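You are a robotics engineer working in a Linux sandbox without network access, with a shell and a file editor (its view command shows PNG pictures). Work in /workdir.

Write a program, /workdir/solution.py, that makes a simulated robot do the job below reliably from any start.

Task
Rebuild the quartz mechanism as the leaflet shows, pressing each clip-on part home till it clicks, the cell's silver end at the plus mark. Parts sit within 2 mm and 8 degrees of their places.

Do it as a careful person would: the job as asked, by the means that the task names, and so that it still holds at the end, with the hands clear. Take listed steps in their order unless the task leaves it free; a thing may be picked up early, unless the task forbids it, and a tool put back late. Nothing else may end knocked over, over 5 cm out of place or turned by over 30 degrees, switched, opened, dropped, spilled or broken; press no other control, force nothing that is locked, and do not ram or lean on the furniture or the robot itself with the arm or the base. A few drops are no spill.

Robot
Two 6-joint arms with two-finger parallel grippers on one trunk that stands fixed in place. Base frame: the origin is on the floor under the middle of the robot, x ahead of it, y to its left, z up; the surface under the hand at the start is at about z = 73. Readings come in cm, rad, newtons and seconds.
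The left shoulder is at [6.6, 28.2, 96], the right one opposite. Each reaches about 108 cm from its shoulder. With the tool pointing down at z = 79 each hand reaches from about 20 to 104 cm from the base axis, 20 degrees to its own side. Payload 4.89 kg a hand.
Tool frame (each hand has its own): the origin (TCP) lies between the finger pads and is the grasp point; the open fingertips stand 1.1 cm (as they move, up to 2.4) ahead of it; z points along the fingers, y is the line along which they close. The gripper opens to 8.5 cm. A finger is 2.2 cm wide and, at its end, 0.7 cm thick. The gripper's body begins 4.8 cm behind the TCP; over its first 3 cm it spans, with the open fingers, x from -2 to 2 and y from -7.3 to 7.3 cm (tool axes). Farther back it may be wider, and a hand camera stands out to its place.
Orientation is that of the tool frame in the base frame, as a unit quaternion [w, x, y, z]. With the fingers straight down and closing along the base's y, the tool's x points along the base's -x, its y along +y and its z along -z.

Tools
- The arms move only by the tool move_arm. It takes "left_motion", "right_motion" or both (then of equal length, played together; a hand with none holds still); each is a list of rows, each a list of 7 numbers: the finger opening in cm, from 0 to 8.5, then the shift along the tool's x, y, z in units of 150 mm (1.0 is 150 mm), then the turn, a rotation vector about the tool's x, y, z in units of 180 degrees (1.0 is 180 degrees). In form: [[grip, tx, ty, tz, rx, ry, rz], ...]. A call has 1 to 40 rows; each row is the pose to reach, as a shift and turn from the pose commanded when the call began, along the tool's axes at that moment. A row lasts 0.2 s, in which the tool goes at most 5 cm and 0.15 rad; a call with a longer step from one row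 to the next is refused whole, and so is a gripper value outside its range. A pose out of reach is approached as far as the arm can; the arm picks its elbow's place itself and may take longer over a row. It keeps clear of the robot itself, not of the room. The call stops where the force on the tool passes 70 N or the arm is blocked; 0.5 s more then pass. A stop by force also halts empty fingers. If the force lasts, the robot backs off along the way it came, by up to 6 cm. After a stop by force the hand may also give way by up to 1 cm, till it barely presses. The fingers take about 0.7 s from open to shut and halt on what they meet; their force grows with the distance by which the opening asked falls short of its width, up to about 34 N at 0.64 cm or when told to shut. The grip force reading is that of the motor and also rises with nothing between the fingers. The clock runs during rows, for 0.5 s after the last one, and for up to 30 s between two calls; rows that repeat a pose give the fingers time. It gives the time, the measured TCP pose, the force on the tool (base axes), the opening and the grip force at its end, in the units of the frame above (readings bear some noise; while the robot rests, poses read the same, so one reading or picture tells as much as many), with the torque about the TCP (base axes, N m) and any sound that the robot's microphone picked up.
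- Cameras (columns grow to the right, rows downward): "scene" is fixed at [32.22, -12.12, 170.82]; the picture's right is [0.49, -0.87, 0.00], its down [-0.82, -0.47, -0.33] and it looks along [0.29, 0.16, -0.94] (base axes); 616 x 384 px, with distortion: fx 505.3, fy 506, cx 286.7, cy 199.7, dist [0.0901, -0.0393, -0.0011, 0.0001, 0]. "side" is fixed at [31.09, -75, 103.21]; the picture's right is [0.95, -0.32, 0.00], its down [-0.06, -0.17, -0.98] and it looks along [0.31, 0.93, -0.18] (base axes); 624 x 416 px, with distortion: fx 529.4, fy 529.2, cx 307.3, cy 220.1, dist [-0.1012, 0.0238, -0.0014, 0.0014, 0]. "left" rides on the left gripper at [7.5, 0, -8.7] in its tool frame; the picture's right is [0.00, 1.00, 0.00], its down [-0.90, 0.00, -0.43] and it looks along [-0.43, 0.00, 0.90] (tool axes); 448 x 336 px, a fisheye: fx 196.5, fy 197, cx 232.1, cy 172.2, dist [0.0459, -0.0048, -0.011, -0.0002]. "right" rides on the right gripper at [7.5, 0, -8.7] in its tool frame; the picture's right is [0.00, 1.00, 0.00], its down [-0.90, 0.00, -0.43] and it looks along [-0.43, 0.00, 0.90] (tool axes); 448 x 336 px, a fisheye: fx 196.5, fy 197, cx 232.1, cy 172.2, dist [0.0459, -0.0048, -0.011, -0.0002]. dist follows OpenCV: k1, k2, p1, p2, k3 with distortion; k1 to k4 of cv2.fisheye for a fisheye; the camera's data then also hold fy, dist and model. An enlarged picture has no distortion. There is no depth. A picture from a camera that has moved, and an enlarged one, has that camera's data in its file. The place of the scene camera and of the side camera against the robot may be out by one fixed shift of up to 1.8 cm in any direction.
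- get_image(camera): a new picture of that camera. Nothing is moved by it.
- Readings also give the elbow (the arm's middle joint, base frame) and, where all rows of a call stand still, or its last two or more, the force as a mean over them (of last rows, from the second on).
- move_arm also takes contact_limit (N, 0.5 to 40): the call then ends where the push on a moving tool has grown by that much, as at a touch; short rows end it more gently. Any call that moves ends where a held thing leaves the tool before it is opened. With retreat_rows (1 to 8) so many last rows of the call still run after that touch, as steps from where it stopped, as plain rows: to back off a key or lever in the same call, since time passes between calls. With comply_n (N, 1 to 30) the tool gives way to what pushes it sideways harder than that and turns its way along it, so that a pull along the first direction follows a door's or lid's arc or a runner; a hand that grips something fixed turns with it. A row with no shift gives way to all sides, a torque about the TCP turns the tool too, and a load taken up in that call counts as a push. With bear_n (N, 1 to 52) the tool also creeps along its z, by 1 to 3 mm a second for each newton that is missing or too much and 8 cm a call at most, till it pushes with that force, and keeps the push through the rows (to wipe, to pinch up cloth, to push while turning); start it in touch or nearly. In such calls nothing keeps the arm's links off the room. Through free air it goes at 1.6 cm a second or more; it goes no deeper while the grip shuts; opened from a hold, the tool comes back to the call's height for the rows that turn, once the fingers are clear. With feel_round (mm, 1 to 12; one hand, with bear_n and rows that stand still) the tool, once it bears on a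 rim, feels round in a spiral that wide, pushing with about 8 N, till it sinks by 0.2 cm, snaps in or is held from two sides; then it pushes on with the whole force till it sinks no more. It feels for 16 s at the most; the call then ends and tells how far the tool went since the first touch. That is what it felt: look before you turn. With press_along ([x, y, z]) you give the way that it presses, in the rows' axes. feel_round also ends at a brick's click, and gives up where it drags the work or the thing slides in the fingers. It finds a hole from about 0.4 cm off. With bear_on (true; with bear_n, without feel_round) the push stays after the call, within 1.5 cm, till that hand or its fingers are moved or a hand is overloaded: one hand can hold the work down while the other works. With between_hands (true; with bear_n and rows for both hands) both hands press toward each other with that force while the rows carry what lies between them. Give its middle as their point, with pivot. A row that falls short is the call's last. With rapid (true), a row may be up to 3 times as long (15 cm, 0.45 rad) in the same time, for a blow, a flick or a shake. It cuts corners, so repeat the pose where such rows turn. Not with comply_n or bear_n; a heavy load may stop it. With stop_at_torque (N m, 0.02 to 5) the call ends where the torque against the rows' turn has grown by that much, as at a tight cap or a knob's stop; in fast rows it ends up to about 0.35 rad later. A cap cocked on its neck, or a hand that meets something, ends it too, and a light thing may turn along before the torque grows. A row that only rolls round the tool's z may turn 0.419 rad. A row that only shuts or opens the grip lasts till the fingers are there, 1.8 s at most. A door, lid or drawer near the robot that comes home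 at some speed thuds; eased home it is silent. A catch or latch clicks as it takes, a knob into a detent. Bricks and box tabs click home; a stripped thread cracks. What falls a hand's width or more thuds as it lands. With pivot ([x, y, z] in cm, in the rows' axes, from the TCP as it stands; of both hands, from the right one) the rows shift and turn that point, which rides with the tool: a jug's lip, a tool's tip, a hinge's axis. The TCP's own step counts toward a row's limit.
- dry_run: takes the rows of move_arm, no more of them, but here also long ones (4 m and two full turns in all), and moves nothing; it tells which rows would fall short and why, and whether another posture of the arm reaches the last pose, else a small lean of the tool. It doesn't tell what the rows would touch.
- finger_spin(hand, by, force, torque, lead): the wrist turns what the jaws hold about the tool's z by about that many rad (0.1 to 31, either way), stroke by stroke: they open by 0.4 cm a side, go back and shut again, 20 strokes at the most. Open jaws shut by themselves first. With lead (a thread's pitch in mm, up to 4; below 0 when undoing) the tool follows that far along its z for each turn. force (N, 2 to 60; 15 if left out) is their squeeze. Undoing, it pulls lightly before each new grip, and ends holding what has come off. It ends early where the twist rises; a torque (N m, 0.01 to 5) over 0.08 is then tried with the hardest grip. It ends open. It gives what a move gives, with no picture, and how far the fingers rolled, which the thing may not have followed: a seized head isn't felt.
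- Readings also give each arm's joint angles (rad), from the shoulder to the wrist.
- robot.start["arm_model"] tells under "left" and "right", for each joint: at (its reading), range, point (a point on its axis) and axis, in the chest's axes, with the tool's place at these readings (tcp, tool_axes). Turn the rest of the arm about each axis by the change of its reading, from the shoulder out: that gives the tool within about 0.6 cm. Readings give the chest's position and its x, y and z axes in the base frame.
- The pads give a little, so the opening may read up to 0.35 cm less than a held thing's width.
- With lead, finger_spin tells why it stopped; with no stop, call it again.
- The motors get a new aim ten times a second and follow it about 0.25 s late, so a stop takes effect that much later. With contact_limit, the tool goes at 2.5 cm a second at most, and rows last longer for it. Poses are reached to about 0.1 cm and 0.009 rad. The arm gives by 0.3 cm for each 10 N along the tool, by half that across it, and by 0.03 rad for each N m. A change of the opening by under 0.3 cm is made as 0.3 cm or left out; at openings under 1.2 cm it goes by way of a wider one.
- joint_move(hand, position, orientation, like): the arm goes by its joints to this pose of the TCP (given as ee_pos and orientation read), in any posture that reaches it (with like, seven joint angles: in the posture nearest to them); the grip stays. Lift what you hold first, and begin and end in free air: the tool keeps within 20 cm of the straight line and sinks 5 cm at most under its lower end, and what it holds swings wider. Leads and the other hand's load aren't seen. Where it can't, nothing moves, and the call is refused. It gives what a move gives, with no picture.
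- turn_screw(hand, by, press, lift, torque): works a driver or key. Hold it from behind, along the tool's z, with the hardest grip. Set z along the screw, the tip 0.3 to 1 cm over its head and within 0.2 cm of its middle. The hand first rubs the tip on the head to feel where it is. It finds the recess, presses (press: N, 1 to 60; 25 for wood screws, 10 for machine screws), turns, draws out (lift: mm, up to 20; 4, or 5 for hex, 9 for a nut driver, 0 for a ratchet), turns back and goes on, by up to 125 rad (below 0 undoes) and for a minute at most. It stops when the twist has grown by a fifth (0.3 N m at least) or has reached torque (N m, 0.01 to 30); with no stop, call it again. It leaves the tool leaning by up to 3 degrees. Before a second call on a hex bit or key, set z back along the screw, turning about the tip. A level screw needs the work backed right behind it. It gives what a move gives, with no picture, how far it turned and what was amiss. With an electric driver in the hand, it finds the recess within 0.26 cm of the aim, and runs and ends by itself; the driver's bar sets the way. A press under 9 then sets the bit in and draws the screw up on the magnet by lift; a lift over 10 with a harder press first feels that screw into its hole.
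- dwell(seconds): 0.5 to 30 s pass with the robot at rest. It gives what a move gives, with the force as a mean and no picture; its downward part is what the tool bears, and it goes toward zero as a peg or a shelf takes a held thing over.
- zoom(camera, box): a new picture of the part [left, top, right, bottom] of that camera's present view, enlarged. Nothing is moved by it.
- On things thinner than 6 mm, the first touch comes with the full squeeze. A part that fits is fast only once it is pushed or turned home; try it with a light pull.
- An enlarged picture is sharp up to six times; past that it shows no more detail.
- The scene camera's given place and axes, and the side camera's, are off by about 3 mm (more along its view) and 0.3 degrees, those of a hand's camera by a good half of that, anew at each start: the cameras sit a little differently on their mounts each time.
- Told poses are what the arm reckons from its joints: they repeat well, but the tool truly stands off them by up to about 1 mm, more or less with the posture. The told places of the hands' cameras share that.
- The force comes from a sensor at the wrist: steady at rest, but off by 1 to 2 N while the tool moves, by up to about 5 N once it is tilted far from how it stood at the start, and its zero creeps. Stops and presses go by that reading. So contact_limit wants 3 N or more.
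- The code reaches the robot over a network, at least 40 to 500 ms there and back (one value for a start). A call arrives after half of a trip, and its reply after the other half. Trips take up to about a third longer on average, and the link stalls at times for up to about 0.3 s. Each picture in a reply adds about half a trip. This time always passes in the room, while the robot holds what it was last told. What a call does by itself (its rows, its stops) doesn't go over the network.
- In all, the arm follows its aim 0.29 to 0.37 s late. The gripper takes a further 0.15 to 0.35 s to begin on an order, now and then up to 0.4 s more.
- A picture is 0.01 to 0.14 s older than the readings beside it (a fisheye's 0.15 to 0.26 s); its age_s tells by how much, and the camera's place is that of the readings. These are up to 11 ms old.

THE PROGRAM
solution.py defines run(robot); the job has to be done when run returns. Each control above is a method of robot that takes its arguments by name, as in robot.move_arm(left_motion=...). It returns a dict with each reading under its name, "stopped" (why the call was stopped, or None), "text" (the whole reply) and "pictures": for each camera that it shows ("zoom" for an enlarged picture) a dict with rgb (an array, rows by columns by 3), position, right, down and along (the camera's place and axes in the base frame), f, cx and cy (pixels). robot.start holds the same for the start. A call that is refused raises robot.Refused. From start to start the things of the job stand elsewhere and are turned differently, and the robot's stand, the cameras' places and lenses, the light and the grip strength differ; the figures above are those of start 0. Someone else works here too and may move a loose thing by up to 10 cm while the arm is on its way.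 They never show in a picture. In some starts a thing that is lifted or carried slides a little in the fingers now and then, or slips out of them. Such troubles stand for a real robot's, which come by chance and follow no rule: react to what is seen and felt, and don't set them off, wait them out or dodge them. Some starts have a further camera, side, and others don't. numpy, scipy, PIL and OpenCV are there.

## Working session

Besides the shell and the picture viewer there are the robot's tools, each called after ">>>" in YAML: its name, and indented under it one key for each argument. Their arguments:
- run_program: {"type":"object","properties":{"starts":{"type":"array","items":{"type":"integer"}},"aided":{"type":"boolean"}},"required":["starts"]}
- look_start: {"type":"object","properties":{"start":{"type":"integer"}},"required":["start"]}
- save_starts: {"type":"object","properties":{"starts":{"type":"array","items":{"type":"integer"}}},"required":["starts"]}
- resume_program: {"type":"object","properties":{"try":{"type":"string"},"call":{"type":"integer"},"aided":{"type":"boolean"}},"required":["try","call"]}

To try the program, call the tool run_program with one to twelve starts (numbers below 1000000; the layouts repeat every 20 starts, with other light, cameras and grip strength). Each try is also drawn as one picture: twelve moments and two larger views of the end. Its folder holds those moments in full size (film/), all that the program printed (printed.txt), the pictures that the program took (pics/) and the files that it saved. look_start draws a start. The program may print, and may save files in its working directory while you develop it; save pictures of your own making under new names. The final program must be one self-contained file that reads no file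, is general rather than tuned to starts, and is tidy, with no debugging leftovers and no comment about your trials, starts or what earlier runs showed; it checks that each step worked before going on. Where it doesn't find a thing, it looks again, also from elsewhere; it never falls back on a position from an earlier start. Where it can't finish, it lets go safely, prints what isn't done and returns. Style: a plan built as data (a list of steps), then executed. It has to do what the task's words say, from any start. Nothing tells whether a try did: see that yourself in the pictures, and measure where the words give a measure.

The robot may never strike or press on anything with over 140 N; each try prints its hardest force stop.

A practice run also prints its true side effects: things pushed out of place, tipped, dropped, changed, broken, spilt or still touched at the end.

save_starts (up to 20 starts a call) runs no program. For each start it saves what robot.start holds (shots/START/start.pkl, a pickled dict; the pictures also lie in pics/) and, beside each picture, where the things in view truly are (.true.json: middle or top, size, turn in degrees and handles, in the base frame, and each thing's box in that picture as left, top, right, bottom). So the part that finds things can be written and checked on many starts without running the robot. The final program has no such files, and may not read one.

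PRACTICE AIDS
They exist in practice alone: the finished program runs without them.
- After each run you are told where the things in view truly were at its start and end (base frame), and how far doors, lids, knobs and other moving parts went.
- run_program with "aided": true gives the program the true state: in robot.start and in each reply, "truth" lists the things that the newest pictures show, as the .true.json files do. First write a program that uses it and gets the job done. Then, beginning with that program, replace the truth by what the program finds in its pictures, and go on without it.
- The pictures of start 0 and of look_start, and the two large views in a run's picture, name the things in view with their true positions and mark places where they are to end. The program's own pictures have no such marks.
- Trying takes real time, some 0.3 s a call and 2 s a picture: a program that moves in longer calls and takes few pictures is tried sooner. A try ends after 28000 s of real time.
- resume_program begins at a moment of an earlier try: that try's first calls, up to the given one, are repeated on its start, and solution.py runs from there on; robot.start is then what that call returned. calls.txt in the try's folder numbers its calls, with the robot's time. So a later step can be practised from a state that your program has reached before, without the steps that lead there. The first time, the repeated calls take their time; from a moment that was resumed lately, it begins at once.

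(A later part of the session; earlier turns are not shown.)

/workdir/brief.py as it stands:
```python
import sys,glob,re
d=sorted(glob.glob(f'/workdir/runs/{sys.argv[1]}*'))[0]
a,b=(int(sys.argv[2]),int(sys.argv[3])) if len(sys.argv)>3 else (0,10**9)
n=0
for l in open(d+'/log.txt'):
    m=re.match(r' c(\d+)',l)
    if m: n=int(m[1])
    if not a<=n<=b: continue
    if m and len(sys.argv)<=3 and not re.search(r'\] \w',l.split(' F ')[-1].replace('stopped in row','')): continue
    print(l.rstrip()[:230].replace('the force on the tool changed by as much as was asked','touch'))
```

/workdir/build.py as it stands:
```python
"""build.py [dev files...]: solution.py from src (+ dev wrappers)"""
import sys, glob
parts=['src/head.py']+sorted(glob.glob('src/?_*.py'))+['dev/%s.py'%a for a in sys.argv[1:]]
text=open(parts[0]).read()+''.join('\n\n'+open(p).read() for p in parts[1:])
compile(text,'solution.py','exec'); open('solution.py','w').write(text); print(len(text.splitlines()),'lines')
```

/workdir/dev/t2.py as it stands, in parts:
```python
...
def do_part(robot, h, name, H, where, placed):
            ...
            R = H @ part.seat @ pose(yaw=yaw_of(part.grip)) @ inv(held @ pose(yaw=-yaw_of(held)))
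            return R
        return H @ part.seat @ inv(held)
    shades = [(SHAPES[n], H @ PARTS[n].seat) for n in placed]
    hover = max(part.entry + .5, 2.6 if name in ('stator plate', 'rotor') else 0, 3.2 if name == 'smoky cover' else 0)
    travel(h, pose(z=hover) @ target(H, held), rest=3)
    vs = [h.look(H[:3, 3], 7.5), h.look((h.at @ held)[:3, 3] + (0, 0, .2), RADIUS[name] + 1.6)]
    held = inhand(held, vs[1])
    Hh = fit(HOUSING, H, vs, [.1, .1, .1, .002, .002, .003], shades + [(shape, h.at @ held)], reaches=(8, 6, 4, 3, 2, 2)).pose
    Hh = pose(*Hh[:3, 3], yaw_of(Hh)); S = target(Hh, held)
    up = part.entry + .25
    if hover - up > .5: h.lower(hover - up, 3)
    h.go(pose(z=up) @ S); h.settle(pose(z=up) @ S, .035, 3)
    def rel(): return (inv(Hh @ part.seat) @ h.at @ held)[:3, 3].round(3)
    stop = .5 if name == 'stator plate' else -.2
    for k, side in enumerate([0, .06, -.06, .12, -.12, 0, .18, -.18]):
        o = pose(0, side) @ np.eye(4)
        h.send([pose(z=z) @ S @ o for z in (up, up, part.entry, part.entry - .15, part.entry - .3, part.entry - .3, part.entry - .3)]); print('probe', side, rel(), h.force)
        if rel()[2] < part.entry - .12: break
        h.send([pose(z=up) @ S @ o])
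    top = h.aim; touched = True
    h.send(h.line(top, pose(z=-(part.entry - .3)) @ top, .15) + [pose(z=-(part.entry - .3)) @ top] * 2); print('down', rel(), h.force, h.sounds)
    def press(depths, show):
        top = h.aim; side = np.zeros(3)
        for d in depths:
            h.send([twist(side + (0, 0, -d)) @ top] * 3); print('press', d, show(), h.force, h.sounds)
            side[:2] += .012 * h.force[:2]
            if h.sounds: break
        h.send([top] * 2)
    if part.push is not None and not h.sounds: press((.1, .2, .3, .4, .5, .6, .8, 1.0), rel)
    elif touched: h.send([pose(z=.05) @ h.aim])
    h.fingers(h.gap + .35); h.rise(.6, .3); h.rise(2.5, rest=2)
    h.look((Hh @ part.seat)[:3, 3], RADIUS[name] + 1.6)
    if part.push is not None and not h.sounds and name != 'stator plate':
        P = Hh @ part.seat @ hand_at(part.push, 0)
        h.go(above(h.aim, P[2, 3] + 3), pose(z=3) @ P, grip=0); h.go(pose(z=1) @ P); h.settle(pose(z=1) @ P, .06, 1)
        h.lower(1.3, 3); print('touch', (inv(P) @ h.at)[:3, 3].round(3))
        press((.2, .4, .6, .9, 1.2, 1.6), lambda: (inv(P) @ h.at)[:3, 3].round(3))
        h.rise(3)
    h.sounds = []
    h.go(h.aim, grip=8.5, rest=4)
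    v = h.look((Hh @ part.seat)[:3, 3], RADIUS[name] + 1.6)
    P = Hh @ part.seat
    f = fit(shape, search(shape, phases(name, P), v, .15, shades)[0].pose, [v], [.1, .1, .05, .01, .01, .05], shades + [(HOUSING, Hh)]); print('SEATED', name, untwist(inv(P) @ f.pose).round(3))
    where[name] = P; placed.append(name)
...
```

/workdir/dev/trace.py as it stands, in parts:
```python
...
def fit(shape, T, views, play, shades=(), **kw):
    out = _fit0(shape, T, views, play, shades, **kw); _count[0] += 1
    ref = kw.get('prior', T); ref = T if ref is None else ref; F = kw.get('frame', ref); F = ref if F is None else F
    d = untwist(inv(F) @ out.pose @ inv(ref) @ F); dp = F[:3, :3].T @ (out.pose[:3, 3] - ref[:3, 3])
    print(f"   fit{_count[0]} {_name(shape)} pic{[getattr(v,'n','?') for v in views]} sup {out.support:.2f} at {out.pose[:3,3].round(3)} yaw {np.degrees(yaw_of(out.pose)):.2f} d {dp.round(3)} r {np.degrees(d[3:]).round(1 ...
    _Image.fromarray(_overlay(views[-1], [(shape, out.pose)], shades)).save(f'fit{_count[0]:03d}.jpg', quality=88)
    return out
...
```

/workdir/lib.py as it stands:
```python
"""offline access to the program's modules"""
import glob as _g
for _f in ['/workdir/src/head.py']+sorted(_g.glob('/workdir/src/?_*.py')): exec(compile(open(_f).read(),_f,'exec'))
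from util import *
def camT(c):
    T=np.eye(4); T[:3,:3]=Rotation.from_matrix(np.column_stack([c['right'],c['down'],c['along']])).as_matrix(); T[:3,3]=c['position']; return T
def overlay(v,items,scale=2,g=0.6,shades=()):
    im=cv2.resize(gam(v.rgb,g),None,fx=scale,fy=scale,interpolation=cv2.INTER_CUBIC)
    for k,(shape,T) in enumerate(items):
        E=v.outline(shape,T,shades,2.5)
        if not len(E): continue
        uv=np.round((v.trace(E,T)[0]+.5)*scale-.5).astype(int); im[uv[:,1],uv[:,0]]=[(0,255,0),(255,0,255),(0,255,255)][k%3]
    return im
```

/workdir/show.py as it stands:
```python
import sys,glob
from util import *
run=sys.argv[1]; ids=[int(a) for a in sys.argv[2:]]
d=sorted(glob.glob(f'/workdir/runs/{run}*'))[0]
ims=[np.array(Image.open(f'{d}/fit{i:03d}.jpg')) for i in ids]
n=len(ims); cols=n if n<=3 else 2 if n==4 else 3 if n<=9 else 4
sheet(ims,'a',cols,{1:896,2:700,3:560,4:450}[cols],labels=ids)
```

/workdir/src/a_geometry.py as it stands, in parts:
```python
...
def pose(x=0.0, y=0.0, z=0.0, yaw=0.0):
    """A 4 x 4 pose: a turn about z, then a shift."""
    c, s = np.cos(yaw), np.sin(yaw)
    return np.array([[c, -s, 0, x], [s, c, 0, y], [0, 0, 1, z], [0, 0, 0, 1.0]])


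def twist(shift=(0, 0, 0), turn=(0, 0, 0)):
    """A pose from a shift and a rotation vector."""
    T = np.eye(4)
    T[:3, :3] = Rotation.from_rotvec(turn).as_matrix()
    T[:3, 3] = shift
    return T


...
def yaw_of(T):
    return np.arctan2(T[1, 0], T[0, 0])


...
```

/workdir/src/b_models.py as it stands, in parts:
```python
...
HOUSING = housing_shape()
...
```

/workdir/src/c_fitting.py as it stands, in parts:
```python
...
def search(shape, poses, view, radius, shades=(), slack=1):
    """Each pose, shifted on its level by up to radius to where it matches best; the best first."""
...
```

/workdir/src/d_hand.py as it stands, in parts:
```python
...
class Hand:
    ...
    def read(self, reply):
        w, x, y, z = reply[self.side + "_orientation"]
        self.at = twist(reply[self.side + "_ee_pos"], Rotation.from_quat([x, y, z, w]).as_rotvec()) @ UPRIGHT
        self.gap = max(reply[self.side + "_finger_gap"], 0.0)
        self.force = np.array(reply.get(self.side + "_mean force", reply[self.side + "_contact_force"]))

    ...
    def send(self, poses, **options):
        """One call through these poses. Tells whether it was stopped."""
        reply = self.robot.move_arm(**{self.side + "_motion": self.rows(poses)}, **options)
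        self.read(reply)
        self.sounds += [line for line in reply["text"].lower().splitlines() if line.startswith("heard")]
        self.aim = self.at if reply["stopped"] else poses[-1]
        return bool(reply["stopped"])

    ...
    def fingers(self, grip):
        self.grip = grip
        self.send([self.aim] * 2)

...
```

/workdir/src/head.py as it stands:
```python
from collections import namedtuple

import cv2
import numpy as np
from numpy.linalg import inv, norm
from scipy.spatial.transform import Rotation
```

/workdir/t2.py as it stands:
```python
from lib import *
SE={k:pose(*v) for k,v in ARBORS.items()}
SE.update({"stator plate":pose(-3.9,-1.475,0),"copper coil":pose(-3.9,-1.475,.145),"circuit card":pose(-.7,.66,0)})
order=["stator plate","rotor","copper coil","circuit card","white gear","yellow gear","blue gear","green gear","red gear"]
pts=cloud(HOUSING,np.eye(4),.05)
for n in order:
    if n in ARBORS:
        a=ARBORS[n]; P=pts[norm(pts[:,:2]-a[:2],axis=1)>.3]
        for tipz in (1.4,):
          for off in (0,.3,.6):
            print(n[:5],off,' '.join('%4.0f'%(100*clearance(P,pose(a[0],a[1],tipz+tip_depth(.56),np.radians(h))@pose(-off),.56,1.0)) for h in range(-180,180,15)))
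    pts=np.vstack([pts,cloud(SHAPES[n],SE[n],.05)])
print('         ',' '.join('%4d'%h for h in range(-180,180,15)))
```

```bash
cd /workdir && python3 brief.py 018 | cut -c1-150
```

```text
===== silver contact 279
   fit1 silver contact pic[281] sup 0.67 at [ 61.956 -21.714  74.   ] yaw -88.75 d [-0.008  0.005 -0.   ] r [0.  0.2 0.2]
grasp miss False [-0.011  0.038 -0.02 ]
   fit2 silver contact pic[286] sup 0.73 at [ 62.02  -21.751  76.471] yaw -88.65 d [-0.065  0.021  0.   ] r [1.  0.1 0.1]
in hand [ 0.228 -0.125 -3.809] 4.8
   fit3 silver contact pic[289] sup 0.64 at [67.377 10.375 75.465] yaw -89.83 d [ 0.003  0.008 -0.   ] r [ 0.2 -0.   0.1]
in hand [ 0.231 -0.117 -3.809] 4.6
   fit4 housing pic[288, 289] sup 0.80 at [63.982  7.731 74.491] yaw -90.02 d [-0.001 -0.068  0.011] r [-0. -0. -0.]
probe 0 [0.035 0.028 0.213] [1.21 0.14 1.01]
down [0.005 0.05  0.144] [ 0.53 -0.29  3.99] []
press 0.1 [-0.005  0.05   0.154] [ 0.28 -0.29  5.62] []
press 0.2 [-0.012  0.055  0.152] [1.5  0.14 6.8 ] []
press 0.3 [-0.042  0.06   0.143] [-0.1  -0.43  9.17] []
press 0.4 [-0.01   0.078  0.132] [-0.03  0.49 10.68] []
press 0.5 [-0.022  0.075  0.132] [ 0.31 -0.14 12.39] []
 c301 t583 r n3 g0.00  -> [67.66, 10.58, 78.33] gap 0.14 gf 26.6 F [-0.33, 0.69, 12.87] heard: snap
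press 0.6 [0.02  0.088 0.032] [-0.33  0.69 12.87] ['heard: snap']
   fit5 silver contact pic[308] sup 0.56 at [67.532 10.542 74.497] yaw -90.91 d [0.016 0.04  0.006] r [-0.1 -0.  -0.9]
SEATED silver contact [-0.12   0.198  0.006 -0.001 -0.    -0.016]
===== gold contact 308
   fit6 gold contact pic[310] sup 0.70 at [ 61.868 -17.553  73.998] yaw -88.90 d [ 0.016 -0.004 -0.   ] r [ 0.  -0.8  0.1]
grasp miss False [-0.029  0.047 -0.06 ]
   fit7 gold contact pic[317] sup 0.50 at [ 61.864 -17.847  76.475] yaw -88.70 d [-0.068 -0.028  0.002] r [-0.4  0.1  0.2]
in hand [ 0.247  0.127 -3.805] 5.6
   fit8 gold contact pic[320] sup 0.61 at [67.382  4.941 75.439] yaw -89.63 d [-0.001  0.019  0.001] r [ 0.5 -0.   0.2]
in hand [ 0.246  0.147 -3.804] 6.1
   fit9 housing pic[319, 320] sup 0.39 at [64.012  7.72  74.558] yaw -90.08 d [ 0.01  -0.038  0.078] r [ 0.   0.  -0.1]
probe 0 [0.046 0.011 0.504] [-0.75  0.71  7.42]
probe 0.06 [ 0.144 -0.002  0.183] [0.31 0.26 0.97]
down [0.154 0.008 0.013] [0.46 0.62 1.68] []
press 0.1 [0.154 0.008 0.003] [0.23 0.55 3.59] []
press 0.2 [0.154 0.001 0.004] [-0.13  0.34  5.85] []
press 0.3 [0.154 0.011 0.004] [-0.57  0.11  7.79] []
press 0.4 [0.136 0.011 0.004] [-0.96 -0.06  9.78] []
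press 0.5 [0.116 0.021 0.004] [-1.37 -0.08 11.69] []
press 0.6 [0.128 0.028 0.004] [ 0.07  0.17 13.23] []
press 0.8 [ 0.088  0.038 -0.006] [-2.86 -0.35 17.42] []
press 1.0 [ 0.088  0.036 -0.006] [-1.77 -0.52 20.96] []
touch [-0.041  0.043 -0.298]
press 0.2 [-0.051  0.053 -0.488] [0.34 0.55 0.64] []
press 0.4 [-0.031  0.043 -0.698] [0.54 0.58 0.91] []
press 0.6 [-0.051  0.053 -0.908] [1.06 0.61 1.43] []
press 0.9 [-0.031  0.053 -1.208] [0.38 0.17 1.3 ] []
press 1.2 [-0.051  0.043 -1.348] [-0.04  0.    4.06] []
press 1.6 [-0.071  0.033 -1.378] [-1.89 -1.32 10.57] []
   fit10 gold contact pic[355] sup 0.40 at [67.195  4.956 74.558] yaw -90.52 d [0.019 0.001 0.   ] r [-0.   0.2 -0.4]
SEATED gold contact [ 0.067 -0.164  0.    -0.     0.003 -0.008]
===== smoky cover 355
   fit11 smoky cover pic[357] sup 0.87 at [50.598  6.178 72.813] yaw -99.04 d [-0.044  0.001 -0.187] r [ 0. -0. -0.]
grasp miss False [ 0.034  0.028 -0.03 ]
   fit12 smoky cover pic[363] sup 0.74 at [50.664  6.141 75.354] yaw -98.93 d [ 0.03   0.051 -0.009] r [ 0.  -0.3  0.1]
in hand [-0.003  0.013 -3.046] 0.3
   fit13 smoky cover pic[366] sup 0.86 at [62.279  7.647 78.053] yaw -90.20 d [-0.025  0.005 -0.021] r [0.  0.2 0. ]
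in hand [-0.028  0.019 -3.067] 0.2
   fit14 housing pic[365, 366] sup 0.46 at [64.102  7.732 74.529] yaw -90.12 d [-0.002  0.052  0.049] r [-0.   0.  -0.1]
probe 0 [-0.011  0.023  0.795] [-0.99 -1.07  8.85]
probe 0.06 [0.054 0.068 0.785] [-0.79 -1.53  7.98]
probe -0.06 [-0.01  -0.077  0.805] [-0.57 -1.96  7.95]
probe 0.12 [0.039 0.093 0.775] [-1.84  0.48  8.13]
probe -0.12 [ 0.03  -0.097  0.785] [-1.02 -1.66  8.7 ]
probe 0 [0.019 0.033 0.785] [-1.31 -0.95  7.96]
probe 0.18 [0.018 0.163 0.805] [-1.09 -1.47  8.51]
probe -0.18 [ 0.063 -0.143  0.795] [ 0.07 -0.37  8.9 ]
down [ 0.017 -0.157  0.805] [-0.03 -0.91  4.37] []
press 0.1 [ 0.003 -0.162  0.785] [-0.51 -1.69  6.34] []
press 0.2 [-0.006 -0.153  0.775] [0.14 1.36 7.82] []
press 0.3 [-0.006 -0.153  0.775] [ 0.51 -0.99 10.17] []
press 0.4 [-0.013 -0.153  0.715] [-0.03 -1.44 11.07] []
press 0.5 [-0.013 -0.143  0.675] [-1.34  0.1  11.41] []
press 0.6 [-0.033 -0.133  0.605] [-1.7   0.37 12.25] []
press 0.8 [-0.069 -0.118  0.395] [-0.02 -0.74 12.  ] []
press 1.0 [-0.063 -0.093  0.325] [ 0.39  1.84 14.17] []
touch [0.022 0.086 0.471]
press 0.2 [0.012 0.096 0.451] [-0.49  0.5   4.14] []
press 0.4 [-0.008  0.086  0.421] [-1.63 -0.35  8.27] []
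press 0.6 [-0.018  0.076  0.431] [-2.51 -0.9  10.78] []
press 0.9 [-0.008  0.076  0.421] [-1.77 -0.55 16.14] []
press 1.2 [-0.018  0.076  0.401] [-3.29 -1.72 22.31] []
press 1.6 [-0.028  0.076  0.391] [-2.74 -1.54 29.84] []
   fit15 smoky cover pic[414] sup 0.58 at [62.253  7.813 74.919] yaw -90.27 d [-0.014  0.054  0.   ] r [-0.1  0.2 -0.2]
SEATED smoky cover [-0.076 -0.049  0.    -0.001  0.003 -0.003]
===== hanger plate 414
   fit16 hanger plate pic[416] sup 0.81 at [ 67.028 -21.963  74.869] yaw -88.45 d [ 0.012 -0.015  0.009] r [-0.  -0.   0.5]
grasp miss False [ 0.018 -0.002  0.067]
   fit17 hanger plate pic[423] sup 0.73 at [ 67.073 -21.969  77.333] yaw -88.41 d [-0.054  0.017  0.004] r [0. 0. 0.]
in hand [ 0.728  0.021 -2.067] 0.0
   fit18 hanger plate pic[426] sup 0.83 at [69.47   7.718 75.6  ] yaw -89.77 d [ 0.012  0.008 -0.003] r [0.  0.3 0.2]
in hand [ 0.739  0.029 -2.07 ] 0.3
   fit19 housing pic[425, 426] sup 0.37 at [64.053  7.817 74.53 ] yaw -90.02 d [-0.087  0.003  0.05 ] r [ 0.  0. -0.]
probe 0 [-0.044  0.018  0.315] [0.51 0.84 0.52]
down [-0.038  0.032  0.253] [-0.4   0.09  4.88] []
press 0.1 [-0.046  0.048  0.245] [-1.13 -0.33  6.24] []
press 0.2 [-0.048  0.042  0.233] [0.16 0.44 7.63] []
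press 0.3 [-0.042  0.052  0.223] [0.06 0.27 9.25] []
press 0.4 [-0.051  0.052  0.213] [-0.37  0.02 11.18] []
press 0.5 [-0.081  0.102  0.123] [-0.19 -0.16 11.79] []
press 0.6 [-0.071  0.102  0.023] [-0.38 -0.49 11.7 ] []
press 0.8 [-0.061  0.132 -0.187] [-0.41 -0.44 12.37] []
press 1.0 [-0.071  0.098 -0.315] [-0.72 -0.72 13.92] []
touch [-0.03  -0.026  0.255]
press 0.2 [-0.03  -0.026  0.235] [0.32 0.75 4.18] []
press 0.4 [-0.06  -0.016  0.215] [-0.32  0.07  7.61] []
press 0.6 [-0.09  -0.026  0.185] [-1.14 -0.5   9.93] []
press 0.9 [-0.11  -0.016  0.055] [ 0.8   0.48 14.04] []
press 1.2 [-0.17  -0.026 -0.245] [ 1.24 -0.03 14.5 ] []
press 1.6 [-0.26  -0.036 -0.355] [ 1.25 -0.97 19.76] []
   fit20 hanger plate pic[455] sup 0.54 at [69.429  7.876 74.534] yaw -91.29 d [ 0.015 -0.     0.004] r [ 0.   0.  -1.3]
SEATED hanger plate [-0.062 -0.022  0.004  0.     0.    -0.022]
===== setting wheel 455
   fit21 setting wheel pic[457] sup 0.62 at [ 81.677 -17.451  73.056] yaw 0.00 d [-0.035 -0.006  0.056] r [0. 0. 0.]
grasp miss False [ 0.017 -0.041  0.098]
   fit22 setting wheel pic[463] sup 0.58 at [ 81.688 -17.444  75.489] yaw 0.07 d [-0.009 -0.01   0.003] r [-0.   0.6  0.1]
in hand [-0.042  0.004 -2.972] 0.5
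   fit23 setting wheel pic[466] sup 0.55 at [63.72   4.846 78.345] yaw -0.03 d [ 0.008 -0.004 -0.003] r [-0.  -0.2  0. ]
in hand [-0.034  0.01  -2.975] 0.3
   fit24 housing pic[465, 466] sup 0.46 at [63.966  7.749 74.501] yaw -90.01 d [-0.019 -0.084  0.021] r [ 0.  0. -0.]
probe 0 [0.016 0.071 1.054] [-0.84 -2.1  14.17]
probe 0.06 [0.036 0.045 1.044] [-1.35 -1.76 13.33]
probe -0.06 [0.016 0.035 1.014] [-0.84 -1.86 13.48]
probe 0.12 [0.11  0.085 0.984] [-0.04 -1.73 12.73]
probe -0.12 [-0.014  0.085  0.944] [-0.16 -2.46 11.21]
probe 0 [0.04  0.085 0.964] [-0.48 -2.43 10.74]
probe 0.18 [0.254 0.069 0.894] [-0.75 -0.96 10.17]
probe -0.18 [-0.114  0.105  0.894] [ 0.27 -2.76 10.07]
down [-0.094  0.095  0.874] [ 0.76 -2.22  7.61] []
press 0.1 [-0.12   0.101  0.864] [ 1.23 -1.45 10.38] []
press 0.2 [-0.11   0.151  0.794] [ 0.84 -1.08 10.62] []
press 0.3 [-0.121  0.181  0.744] [ 1.09  0.16 11.23] []
press 0.4 [-0.145  0.191  0.694] [ 1.64 -1.15 11.64] []
press 0.5 [-0.166  0.261  0.574] [ 2.47 -0.99 11.77] []
press 0.6 [-0.157  0.251  0.554] [ 2.4   1.57 11.44] []
press 0.8 [-0.131  0.337  0.374] [ 1.54  0.62 12.83] []
press 1.0 [-0.141  0.343  0.364] [ 1.66 -1.04 17.28] []
touch [-0.062 -0.011  0.999]
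press 0.2 [-0.032  0.029  0.989] [1.24 0.02 4.08] []
press 0.4 [-0.132  0.089  0.889] [ 1.76 -1.03  7.21] []
press 0.6 [-0.172  0.119  0.839] [ 2.71 -1.73  9.66] []
press 0.9 [-0.252  0.199  0.709] [ 3.7  -3.16 12.7 ] []
press 1.2 [-0.232  0.149  0.419] [ 0.32 -2.78 13.62] []
press 1.6 [-0.222  0.169  0.329] [-0.28 -3.76 20.07] []
   fit25 setting wheel pic[511] sup 0.15 at [63.678  4.868 77.121] yaw -90.01 d [-0.007 -0.017 -0.001] r [ 0.1 -0.  -0. ]
SEATED setting wheel [-0.019  0.049 -0.001  0.001 -0.    -0.   ]
===== red cell 511
   fit26 red cell pic[513] sup 0.71 at [42.039  6.09  72.986] yaw -36.39 d [-0.021  0.013 -0.014] r [-0.  -0.  -0.4]
grasp miss False [-0.029 -0.059  0.067]
   fit27 red cell pic[520] sup 0.69 at [41.988  6.056 75.459] yaw -36.29 d [-0.013 -0.052  0.002] r [ 0.  -0.2  0.1]
in hand [ 0.021  0.014 -2.921] 0.3
   fit28 red cell pic[523] sup 0.75 at [67.352  7.709 76.464] yaw -89.78 d [-0.003 -0.004  0.006] r [ 0.   0.1 -0. ]
in hand [ 0.017  0.011 -2.916] 0.2
   fit29 housing pic[522, 523] sup 0.16 at [64.024  7.669 74.479] yaw -90.00 d [ 0.061 -0.026 -0.001] r [-0. -0.  0.]
probe 0 [0.011 0.028 0.885] [ 0.68 -0.29  4.1 ]
probe 0.06 [0.041 0.028 0.865] [ 0.57 -0.59  4.42]
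down [0.024 0.092 0.455] [ 0.48 -1.96 10.25] []
press 0.1 [-0.     0.096  0.455] [ 0.49 -2.67 11.72] []
press 0.2 [-0.016  0.112  0.455] [-0.64 -1.53 13.89] []
press 0.3 [-0.014  0.12   0.445] [ 0.72 -0.6  15.24] []
press 0.4 [-0.01   0.176  0.415] [-0.63 -1.71 16.95] []
press 0.5 [-0.004  0.17   0.415] [ 0.64 -0.7  17.47] []
press 0.6 [0.014 0.19  0.385] [ 0.49 -0.83 18.94] []
press 0.8 [0.016 0.268 0.005] [ 2.58  0.99 15.7 ] []
press 1.0 [ 0.03   0.256 -0.035] [ 0.14  0.35 17.7 ] []
touch [ 0.075  0.019 -0.329]
press 0.2 [ 0.055  0.019 -0.459] [0.84 1.15 1.38] []
press 0.4 [-0.015 -0.021 -0.509] [1.33 1.28 3.99] []
press 0.6 [-0.085 -0.071 -0.529] [1.76 1.57 6.8 ] []
press 0.9 [-0.085 -0.111 -0.609] [ 0.41  0.93 12.1 ] []
press 1.2 [-0.105 -0.121 -0.609] [-0.44 -0.24 17.57] []
press 1.6 [-0.155 -0.131 -0.619] [-1.87 -1.41 24.85] []
   fit30 red cell pic[557] sup 0.48 at [67.368  7.851 74.967] yaw -90.79 d [-0.039 -0.007 -0.002] r [ 0.   0.  -0.8]
SEATED red cell [-0.182 -0.007 -0.002  0.     0.    -0.014]
END 557
```

```bash
cd /workdir && python3 brief.py 018 290 308 | cut -c1-150; python3 show.py 018 3 4 5 9 10 14
```

```text
 c290 t559 r n1 g0.00  -> [67.64, 10.56, 79.04] gap 0.14 gf 26.4 F [0.4, 0.7, 0.3]
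 c291 t562 r n9 g0.00  -> [67.58, 10.53, 78.98] gap 0.14 gf 27.2 F [0.7, 0.3, 1.0]
 c292 t565 r n9 g0.00  -> [67.58, 10.57, 79.02] gap 0.14 gf 26.4 F [0.1, 0.7, 0.1]
 c293 t568 r n9 g0.00  -> [67.6, 10.58, 79.02] gap 0.14 gf 26.7 F [0.2, 0.4, 0.9]
 c294 t570 r n7 g0.00  -> [67.6, 10.58, 78.51] gap 0.14 gf 27.1 F [1.21, 0.14, 1.01]
probe 0 [0.035 0.028 0.213] [1.21 0.14 1.01]
 c295 t572 r n4 g0.00  -> [67.63, 10.61, 78.44] gap 0.14 gf 26.8 F [0.53, -0.29, 3.99]
down [0.005 0.05  0.144] [ 0.53 -0.29  3.99] []
 c296 t574 r n3 g0.00  -> [67.63, 10.62, 78.45] gap 0.14 gf 27.1 F [0.28, -0.29, 5.62]
press 0.1 [-0.005  0.05   0.154] [ 0.28 -0.29  5.62] []
 c297 t576 r n3 g0.00  -> [67.62, 10.62, 78.45] gap 0.14 gf 26.7 F [1.5, 0.14, 6.8]
press 0.2 [-0.012  0.055  0.152] [1.5  0.14 6.8 ] []
 c298 t577 r n3 g0.00  -> [67.64, 10.65, 78.44] gap 0.14 gf 26.8 F [-0.1, -0.43, 9.17]
press 0.3 [-0.042  0.06   0.143] [-0.1  -0.43  9.17] []
 c299 t579 r n3 g0.00  -> [67.65, 10.61, 78.43] gap 0.14 gf 26.8 F [-0.03, 0.49, 10.68]
press 0.4 [-0.01   0.078  0.132] [-0.03  0.49 10.68] []
 c300 t581 r n3 g0.00  -> [67.64, 10.63, 78.43] gap 0.14 gf 27.3 F [0.31, -0.14, 12.39]
press 0.5 [-0.022  0.075  0.132] [ 0.31 -0.14 12.39] []
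 c301 t583 r n3 g0.00  -> [67.66, 10.58, 78.33] gap 0.14 gf 26.6 F [-0.33, 0.69, 12.87] heard: snap
press 0.6 [0.02  0.088 0.032] [-0.33  0.69 12.87] ['heard: snap']
 c302 t584 r n2 g0.00  -> [67.66, 10.57, 78.34] gap 0.14 gf 26.9 F [3.2, 1.3, 0.9]
 c303 t586 r n2 g0.49  -> [67.64, 10.55, 78.35] gap 0.14 gf 13.9 F [2.77, 1.56, 1.03]
 c304 t588 r n2 g0.49  -> [67.6, 10.54, 78.84] gap 0.14 gf 13.6 F [0.9, 0.7, 0.4]
 c305 t590 r n4 g0.49  -> [67.6, 10.54, 81.38] gap 0.17 gf 13.8 F [0.06, 1.1, 0.39]
 c307 t594 r n5 g8.50  -> [67.6, 10.54, 81.41] gap 8.53 gf 0.1 F [0.14, 1.33, 0.99]
   fit5 silver contact pic[308] sup 0.56 at [67.532 10.542 74.497] yaw -90.91 d [0.016 0.04  0.006] r [-0.1 -0.  -0.9]
SEATED silver contact [-0.12   0.198  0.006 -0.001 -0.    -0.016]
===== gold contact 308
```

View /workdir/v/a.png

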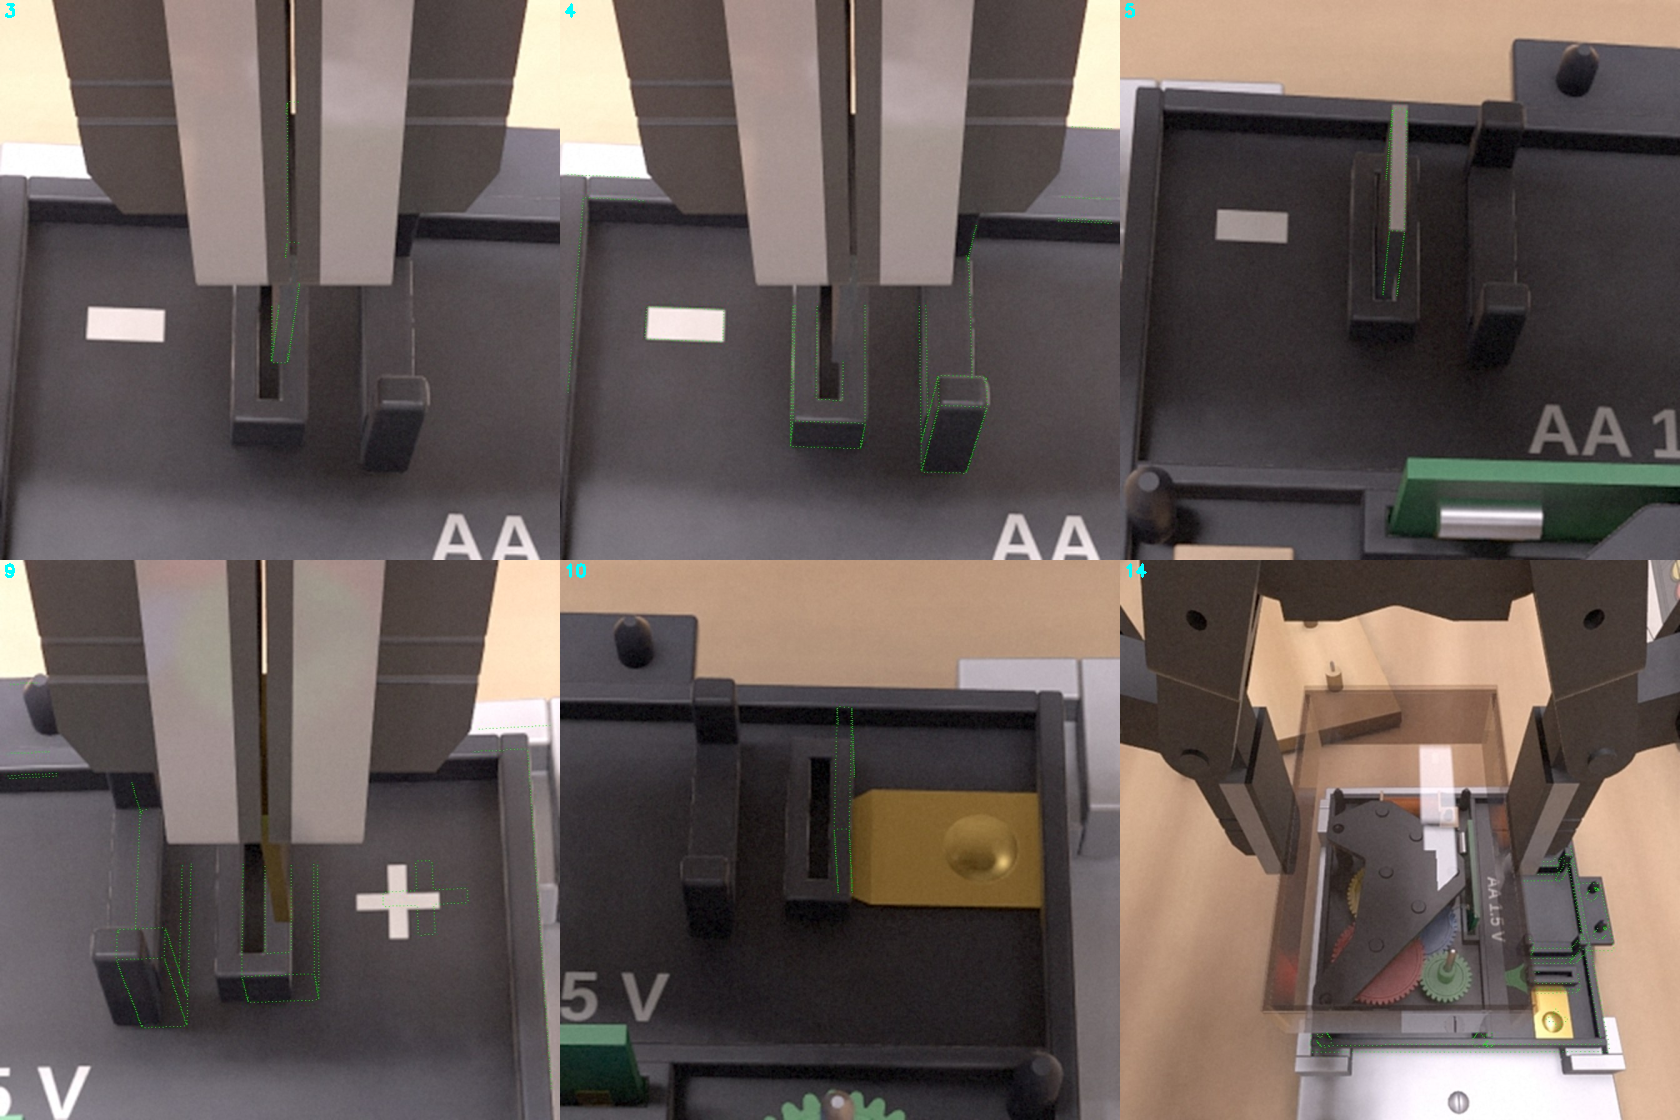

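```bash
cd /workdir
python3 - <<'E'
s=open('dev/t2.py').read()
s=s.replace("h.fingers(h.gap + .35)","g0 = h.gap; h.fingers(max(h.gap + .35, .62)); assert h.gap > g0 + .15")
s=s.replace("Hh = fit(HOUSING, H, vs,","Hh = fit(HOUSING, search(HOUSING, [H], vs[0], .3, shades + [(shape, h.at @ held)])[0].pose, vs,")
s=s.replace("    Hh = pose(*Hh[:3, 3], yaw_of(Hh));","    assert norm(Hh[:3, 3] - H[:3, 3]) < .2\n    Hh = pose(*Hh[:3, 3], yaw_of(Hh));")
s=s.replace("        h.send([pose(z=up) @ S @ o])\n","        h.send([pose(z=up) @ S @ o])\n    else: assert False\n")
s=s.replace("            if h.sounds: break\n        h.send([top] * 2)","            if h.sounds or show()[2] < -.15: break\n        h.send([twist(side * .3) @ top] * 2)")
s=s.replace("press((.1, .2, .3, .4, .5, .6, .8, 1.0), rel)","press((.2, .4, .6, .8), rel)").replace("(.2, .4, .6, .9, 1.2, 1.6)","(.3, .6, .9, 1.2, 1.5, 1.8)")
open('dev/t2.py','w').write(s)
E
python3 build.py trace t2
```

```text
811 lines
```

>>> resume_program:
  try: "016_start0"
  call: 279

```text
start 0: the program crashed; ended at 805 s after 138 calls; force stops 0; side effects: q knob is still touched; picture: runs/019_start0/film.png
truly, at the start (base frame, cm): stator plate middle [68.3, -16.7, 75.0], turned -89.0 degrees; copper coil middle [61.8, -6.7, 75.5], turned -89.0 degrees; rotor middle [56.8, 2.9, 73.9], turned -164.0 degrees; white gear middle [57.9, -0.3, 73.8], turned 29.0 degrees; yellow gear middle [67.0, 23.9, 73.7], turned 88.0 degrees; blue gear middle [55.5, 31.6, 75.5], turned -72.0 degrees; red gear middle [58.9, 21.1, 75.4], turned -72.0 degrees; green gear middle [51.9, 24.6, 75.4], turned -72.0 degrees; circuit card middle [61.6, -11.9, 74.9], turned -89.0 degrees; bridge plate middle [67.7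, -9.0, 75.0], turned -89.0 degrees; gold contact middle [61.9, -17.5, 74.9], turned -89.0 degrees; silver contact middle [62.0, -21.8, 74.9], turned -89.0 degrees; smoky cover middle [50.6, 6.2, 74.1], turned -99.0 degrees; setting wheel middle [81.7, -17.5, 73.6], turned 29.0 degrees; hanger plate middle [68.1, -21.8, 75.0], turned -89.0 degrees; red cell middle [42.0, 6.0, 73.7], turned -36.0 degrees
truly, at the end (base frame, cm): copper coil middle [62.4, 11.6, 75.5], turned -90.0 degrees; yellow gear middle [61.5, 8.0, 76.0], turned 128.0 degrees; blue gear middle [62.6, 6.7, 76.1], turned -41.0 degrees; red gear middle [61.3, 5.4, 76.2], turned -40.0 degrees; green gear middle [63.5, 4.8, 76.1], turned -142.0 degrees; circuit card middle [64.3, 8.4, 75.6], turned -90.0 degrees; bridge plate middle [61.8, 7.1, 76.9], turned -90.0 degrees; gold contact middle [67.1, 5.1, 75.5], turned -90.0 degrees; silver contact middle [67.1, 10.4, 75.5], turned -90.0 degrees; smoky cover middle [62.0, 7.7, 76.3], turned -90.0 degrees; setting wheel middle [63.7, 4.8, 79.0], turned 29.0 degrees; hanger plate middle [70.2, 7.7, 74.6], turned -90.0 degrees; red cell middle [42.0, 6.0, 73.7], turned -36.0 degrees; movement case middle [64.4, 7.7, 76.2], turned -90.0 degrees; parts board middle [62.8, -14.6, 73.9], turned -89.0 degrees; leaflet middle [86.2, 11.1, 86.3], turned -86.0 degrees
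Traceback (most recent call last):
  File "solution.py", line 809, in run
    do_part(robot, hands[s], name, H, where, placed)
    ~~~~~~~^^^^^^^^^^^^^^^^^^^^^^^^^^^^^^^^^^^^^^^^^
  File "solution.py", line 753, in do_part
    assert norm(Hh[:3, 3] - H[:3, 3]) < .2
           ^^^^^^^^^^^^^^^^^^^^^^^^^^^^^^^
AssertionError
```

```bash
cd /workdir && python3 brief.py 019 | cut -c1-150 | grep -v "^in hand\|^grasp miss"; python3 show.py 019 14 19 20 24
```

```text
===== silver contact 279
   fit1 silver contact pic[281] sup 0.74 at [ 61.928 -21.736  74.   ] yaw -88.79 d [-0.009 -0.011 -0.001] r [0.  0.1 0.2]
   fit2 silver contact pic[288] sup 0.57 at [ 61.891 -21.763  76.511] yaw -88.74 d [ 0.006  0.009 -0.001] r [ 0.4 -0.1  0.1]
   fit3 silver contact pic[291] sup 0.41 at [67.445 10.36  75.484] yaw -89.71 d [ 0.004  0.03  -0.002] r [ 0.6 -0.   0.2]
   fit4 housing pic[290, 291] sup 0.81 at [64.045  7.724 74.47 ] yaw -89.95 d [ 0.009  0.036 -0.01 ] r [0. 0. 0.]
probe 0 [0.036 0.008 0.204] [0.29 0.54 2.06]
down [0.026 0.018 0.184] [0.07 0.35 4.95] []
press 0.2 [-0.014  0.018  0.174] [-0.86  0.11  8.77] []
press 0.4 [-0.004  0.029  0.17 ] [-2.28  0.56 12.37] []
 c297 t574 r n3 g0.00  -> [67.68, 10.68, 78.36] gap 0.14 gf 27.1 F [-3.0, -0.89, 14.63] heard: snap
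press 0.6 [-0.067 -0.009  0.081] [-3.   -0.89 14.63] ['heard: snap']
   fit5 silver contact pic[304] sup 0.82 at [67.429 10.408 74.47 ] yaw -90.35 d [-0.    -0.003  0.   ] r [ 0.  -0.  -0.4]
SEATED silver contact [ 0.011  0.035  0.     0.    -0.001 -0.007]
===== gold contact 304
   fit6 gold contact pic[306] sup 0.68 at [ 61.872 -17.509  73.998] yaw -88.88 d [ 0.017  0.002 -0.   ] r [ 0.  -0.6  0.1]
   fit7 gold contact pic[312] sup 0.64 at [ 61.856 -17.719  76.455] yaw -88.87 d [ 0.025 -0.055 -0.008] r [-2.3 -0.   0. ]
   fit8 gold contact pic[315] sup 0.64 at [67.379  4.957 75.444] yaw -89.99 d [-0.003  0.013 -0.001] r [0.1 0.1 0. ]
   fit9 housing pic[314, 315] sup 0.77 at [64.074  7.701 74.46 ] yaw -89.94 d [-0.01   0.025 -0.02 ] r [ 0.  -0.1  0.1]
probe 0 [0.035 0.001 0.184] [0.11 1.44 1.72]
down [0.025 0.019 0.173] [-0.46  1.09  5.26] []
press 0.2 [-0.013  0.021  0.164] [-1.32  0.72  8.95] []
press 0.4 [-0.02   0.037  0.153] [-0.83  0.89 12.54] []
 c323 t624 r n3 g0.00  -> [67.76, 4.9, 78.32] gap 0.14 gf 27.1 F [-2.02, 0.24, 14.56] heard: snap
press 0.6 [-0.013  0.011  0.044] [-2.02  0.24 14.56] ['heard: snap']
   fit10 gold contact pic[330] sup 0.81 at [67.45   5.029 74.463] yaw -90.14 d [0.005 0.009 0.003] r [ 0.  -0.1 -0.2]
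SEATED gold contact [-0.017  0.022  0.003  0.    -0.002 -0.003]
===== smoky cover 330
   fit11 smoky cover pic[332] sup 0.81 at [50.596  6.158 72.79 ] yaw -99.10 d [-0.057  0.003 -0.21 ] r [-0.  -0.  -0.1]
   fit12 smoky cover pic[337] sup 0.90 at [50.631  6.167 75.254] yaw -99.05 d [-0.01   0.003 -0.006] r [ 0.  -0.1  0. ]
   fit13 smoky cover pic[340] sup 0.86 at [62.27   7.691 78.054] yaw -90.20 d [-0.012  0.001 -0.01 ] r [ 0.  -0.1 -0.1]
   fit14 housing pic[339, 340] sup 0.77 at [64.094  7.688 74.49 ] yaw -89.92 d [0.007 0.015 0.01 ] r [0.  0.  0.1]
probe 0 [-0.015  0.026  0.385] [0.71 0.76 0.46]
down [ 0.011  0.031 -0.055] [0.03 0.68 1.04] []
press 0.2 [ 0.015  0.045 -0.085] [-0.52  0.15  4.1 ] []
press 0.4 [ 0.005  0.045 -0.085] [-1.18 -0.47  6.86] []
press 0.6 [ 0.001  0.04  -0.095] [ 0.13  0.31 10.43] []
press 0.8 [-0.009  0.05  -0.105] [-0.64 -0.25 14.31] []
touch [-0.016  0.036  0.05 ]
press 0.3 [-0.026  0.036  0.03 ] [-0.39 -0.59  6.93] []
press 0.6 [-0.046  0.006  0.01 ] [-1.87 -1.67 13.06] []
press 0.9 [-0.056 -0.014  0.   ] [-1.04 -1.31 18.51] []
press 1.2 [-0.056 -0.034 -0.02 ] [-1.98 -2.07 23.04] []
 c364 t704 r n3 g0.00  -> [62.29, 7.69, 79.4] gap 0.0 gf 23.9 F [-5.23, -2.09, 27.46] heard: snap
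press 1.5 [ 0.004 -0.004 -0.13 ] [-5.23 -2.09 27.46] ['heard: snap']
   fit15 smoky cover pic[368] sup 0.76 at [62.249  7.705 74.84 ] yaw -89.88 d [-0.02   0.057 -0.04 ] r [ 0.3 -0.1  0. ]
SEATED smoky cover [-0.02  -0.045 -0.04   0.005 -0.002  0.001]
===== hanger plate 368
   fit16 hanger plate pic[370] sup 0.81 at [ 67.034 -21.924  74.892] yaw -88.41 d [ 0.008 -0.03   0.032] r [-0.  -0.   0.6]
   fit17 hanger plate pic[376] sup 0.79 at [ 67.055 -21.908  77.317] yaw -88.47 d [-0.052 -0.015  0.006] r [-0.  -0.2 -0.1]
   fit18 hanger plate pic[379] sup 0.89 at [69.456  7.817 75.544] yaw -90.05 d [ 0.008 -0.008 -0.004] r [-0.   0.2 -0.2]
   fit19 housing pic[378, 379] sup 0.80 at [64.05   7.698 74.424] yaw -89.89 d [-0.015  0.05  -0.056] r [-0.  -0.   0.1]
probe 0 [-0.059  0.04   0.22 ] [-0.09  0.34  0.65]
down [-0.065  0.05   0.17 ] [-0.55  0.23  4.25] []
press 0.2 [-0.075  0.056  0.171] [-1.39 -0.35  7.91] []
press 0.4 [-0.075  0.06   0.15 ] [-0.04  0.38 11.23] []
press 0.6 [-0.079  0.044 -0.002] [ 0.1   0.19 12.99] []
press 0.8 [-0.079  0.05  -0.21 ] [-0.09  0.23 13.01] []
touch [-0.044 -0.03   0.151]
press 0.3 [-0.054 -0.04   0.121] [-0.25 -0.19  6.25] []
press 0.6 [-0.094 -0.03   0.091] [ 0.69  0.08 11.04] []
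press 0.9 [-0.124 -0.04  -0.029] [ 0.41 -0.29 14.38] []
press 1.2 [-0.184 -0.05  -0.349] [ 0.02 -0.25 15.  ] []
   fit20 hanger plate pic[405] sup 0.61 at [69.26   7.699 74.424] yaw -89.73 d [ 0.009 -0.015 -0.   ] r [-0.2  0.   0.2]
SEATED hanger plate [ 0.009 -0.187 -0.    -0.003  0.     0.003]
===== setting wheel 405
   fit21 setting wheel pic[407] sup 0.62 at [ 81.687 -17.487  73.034] yaw -0.00 d [-0.013  0.002  0.034] r [ 0.  0. -0.]
   fit22 setting wheel pic[414] sup 0.57 at [ 81.718 -17.488  75.519] yaw -0.03 d [-0.007  0.014  0.005] r [ 0.   0.8 -0. ]
   fit23 setting wheel pic[417] sup 0.57 at [63.655  4.769 78.386] yaw -0.14 d [ 0.013 -0.006 -0.013] r [-0.  -0.9  0. ]
   fit24 housing pic[416, 417] sup 0.70 at [63.847  7.77  74.334] yaw -90.01 d [-0.066  0.057 -0.146] r [-0.  0. -0.]
```

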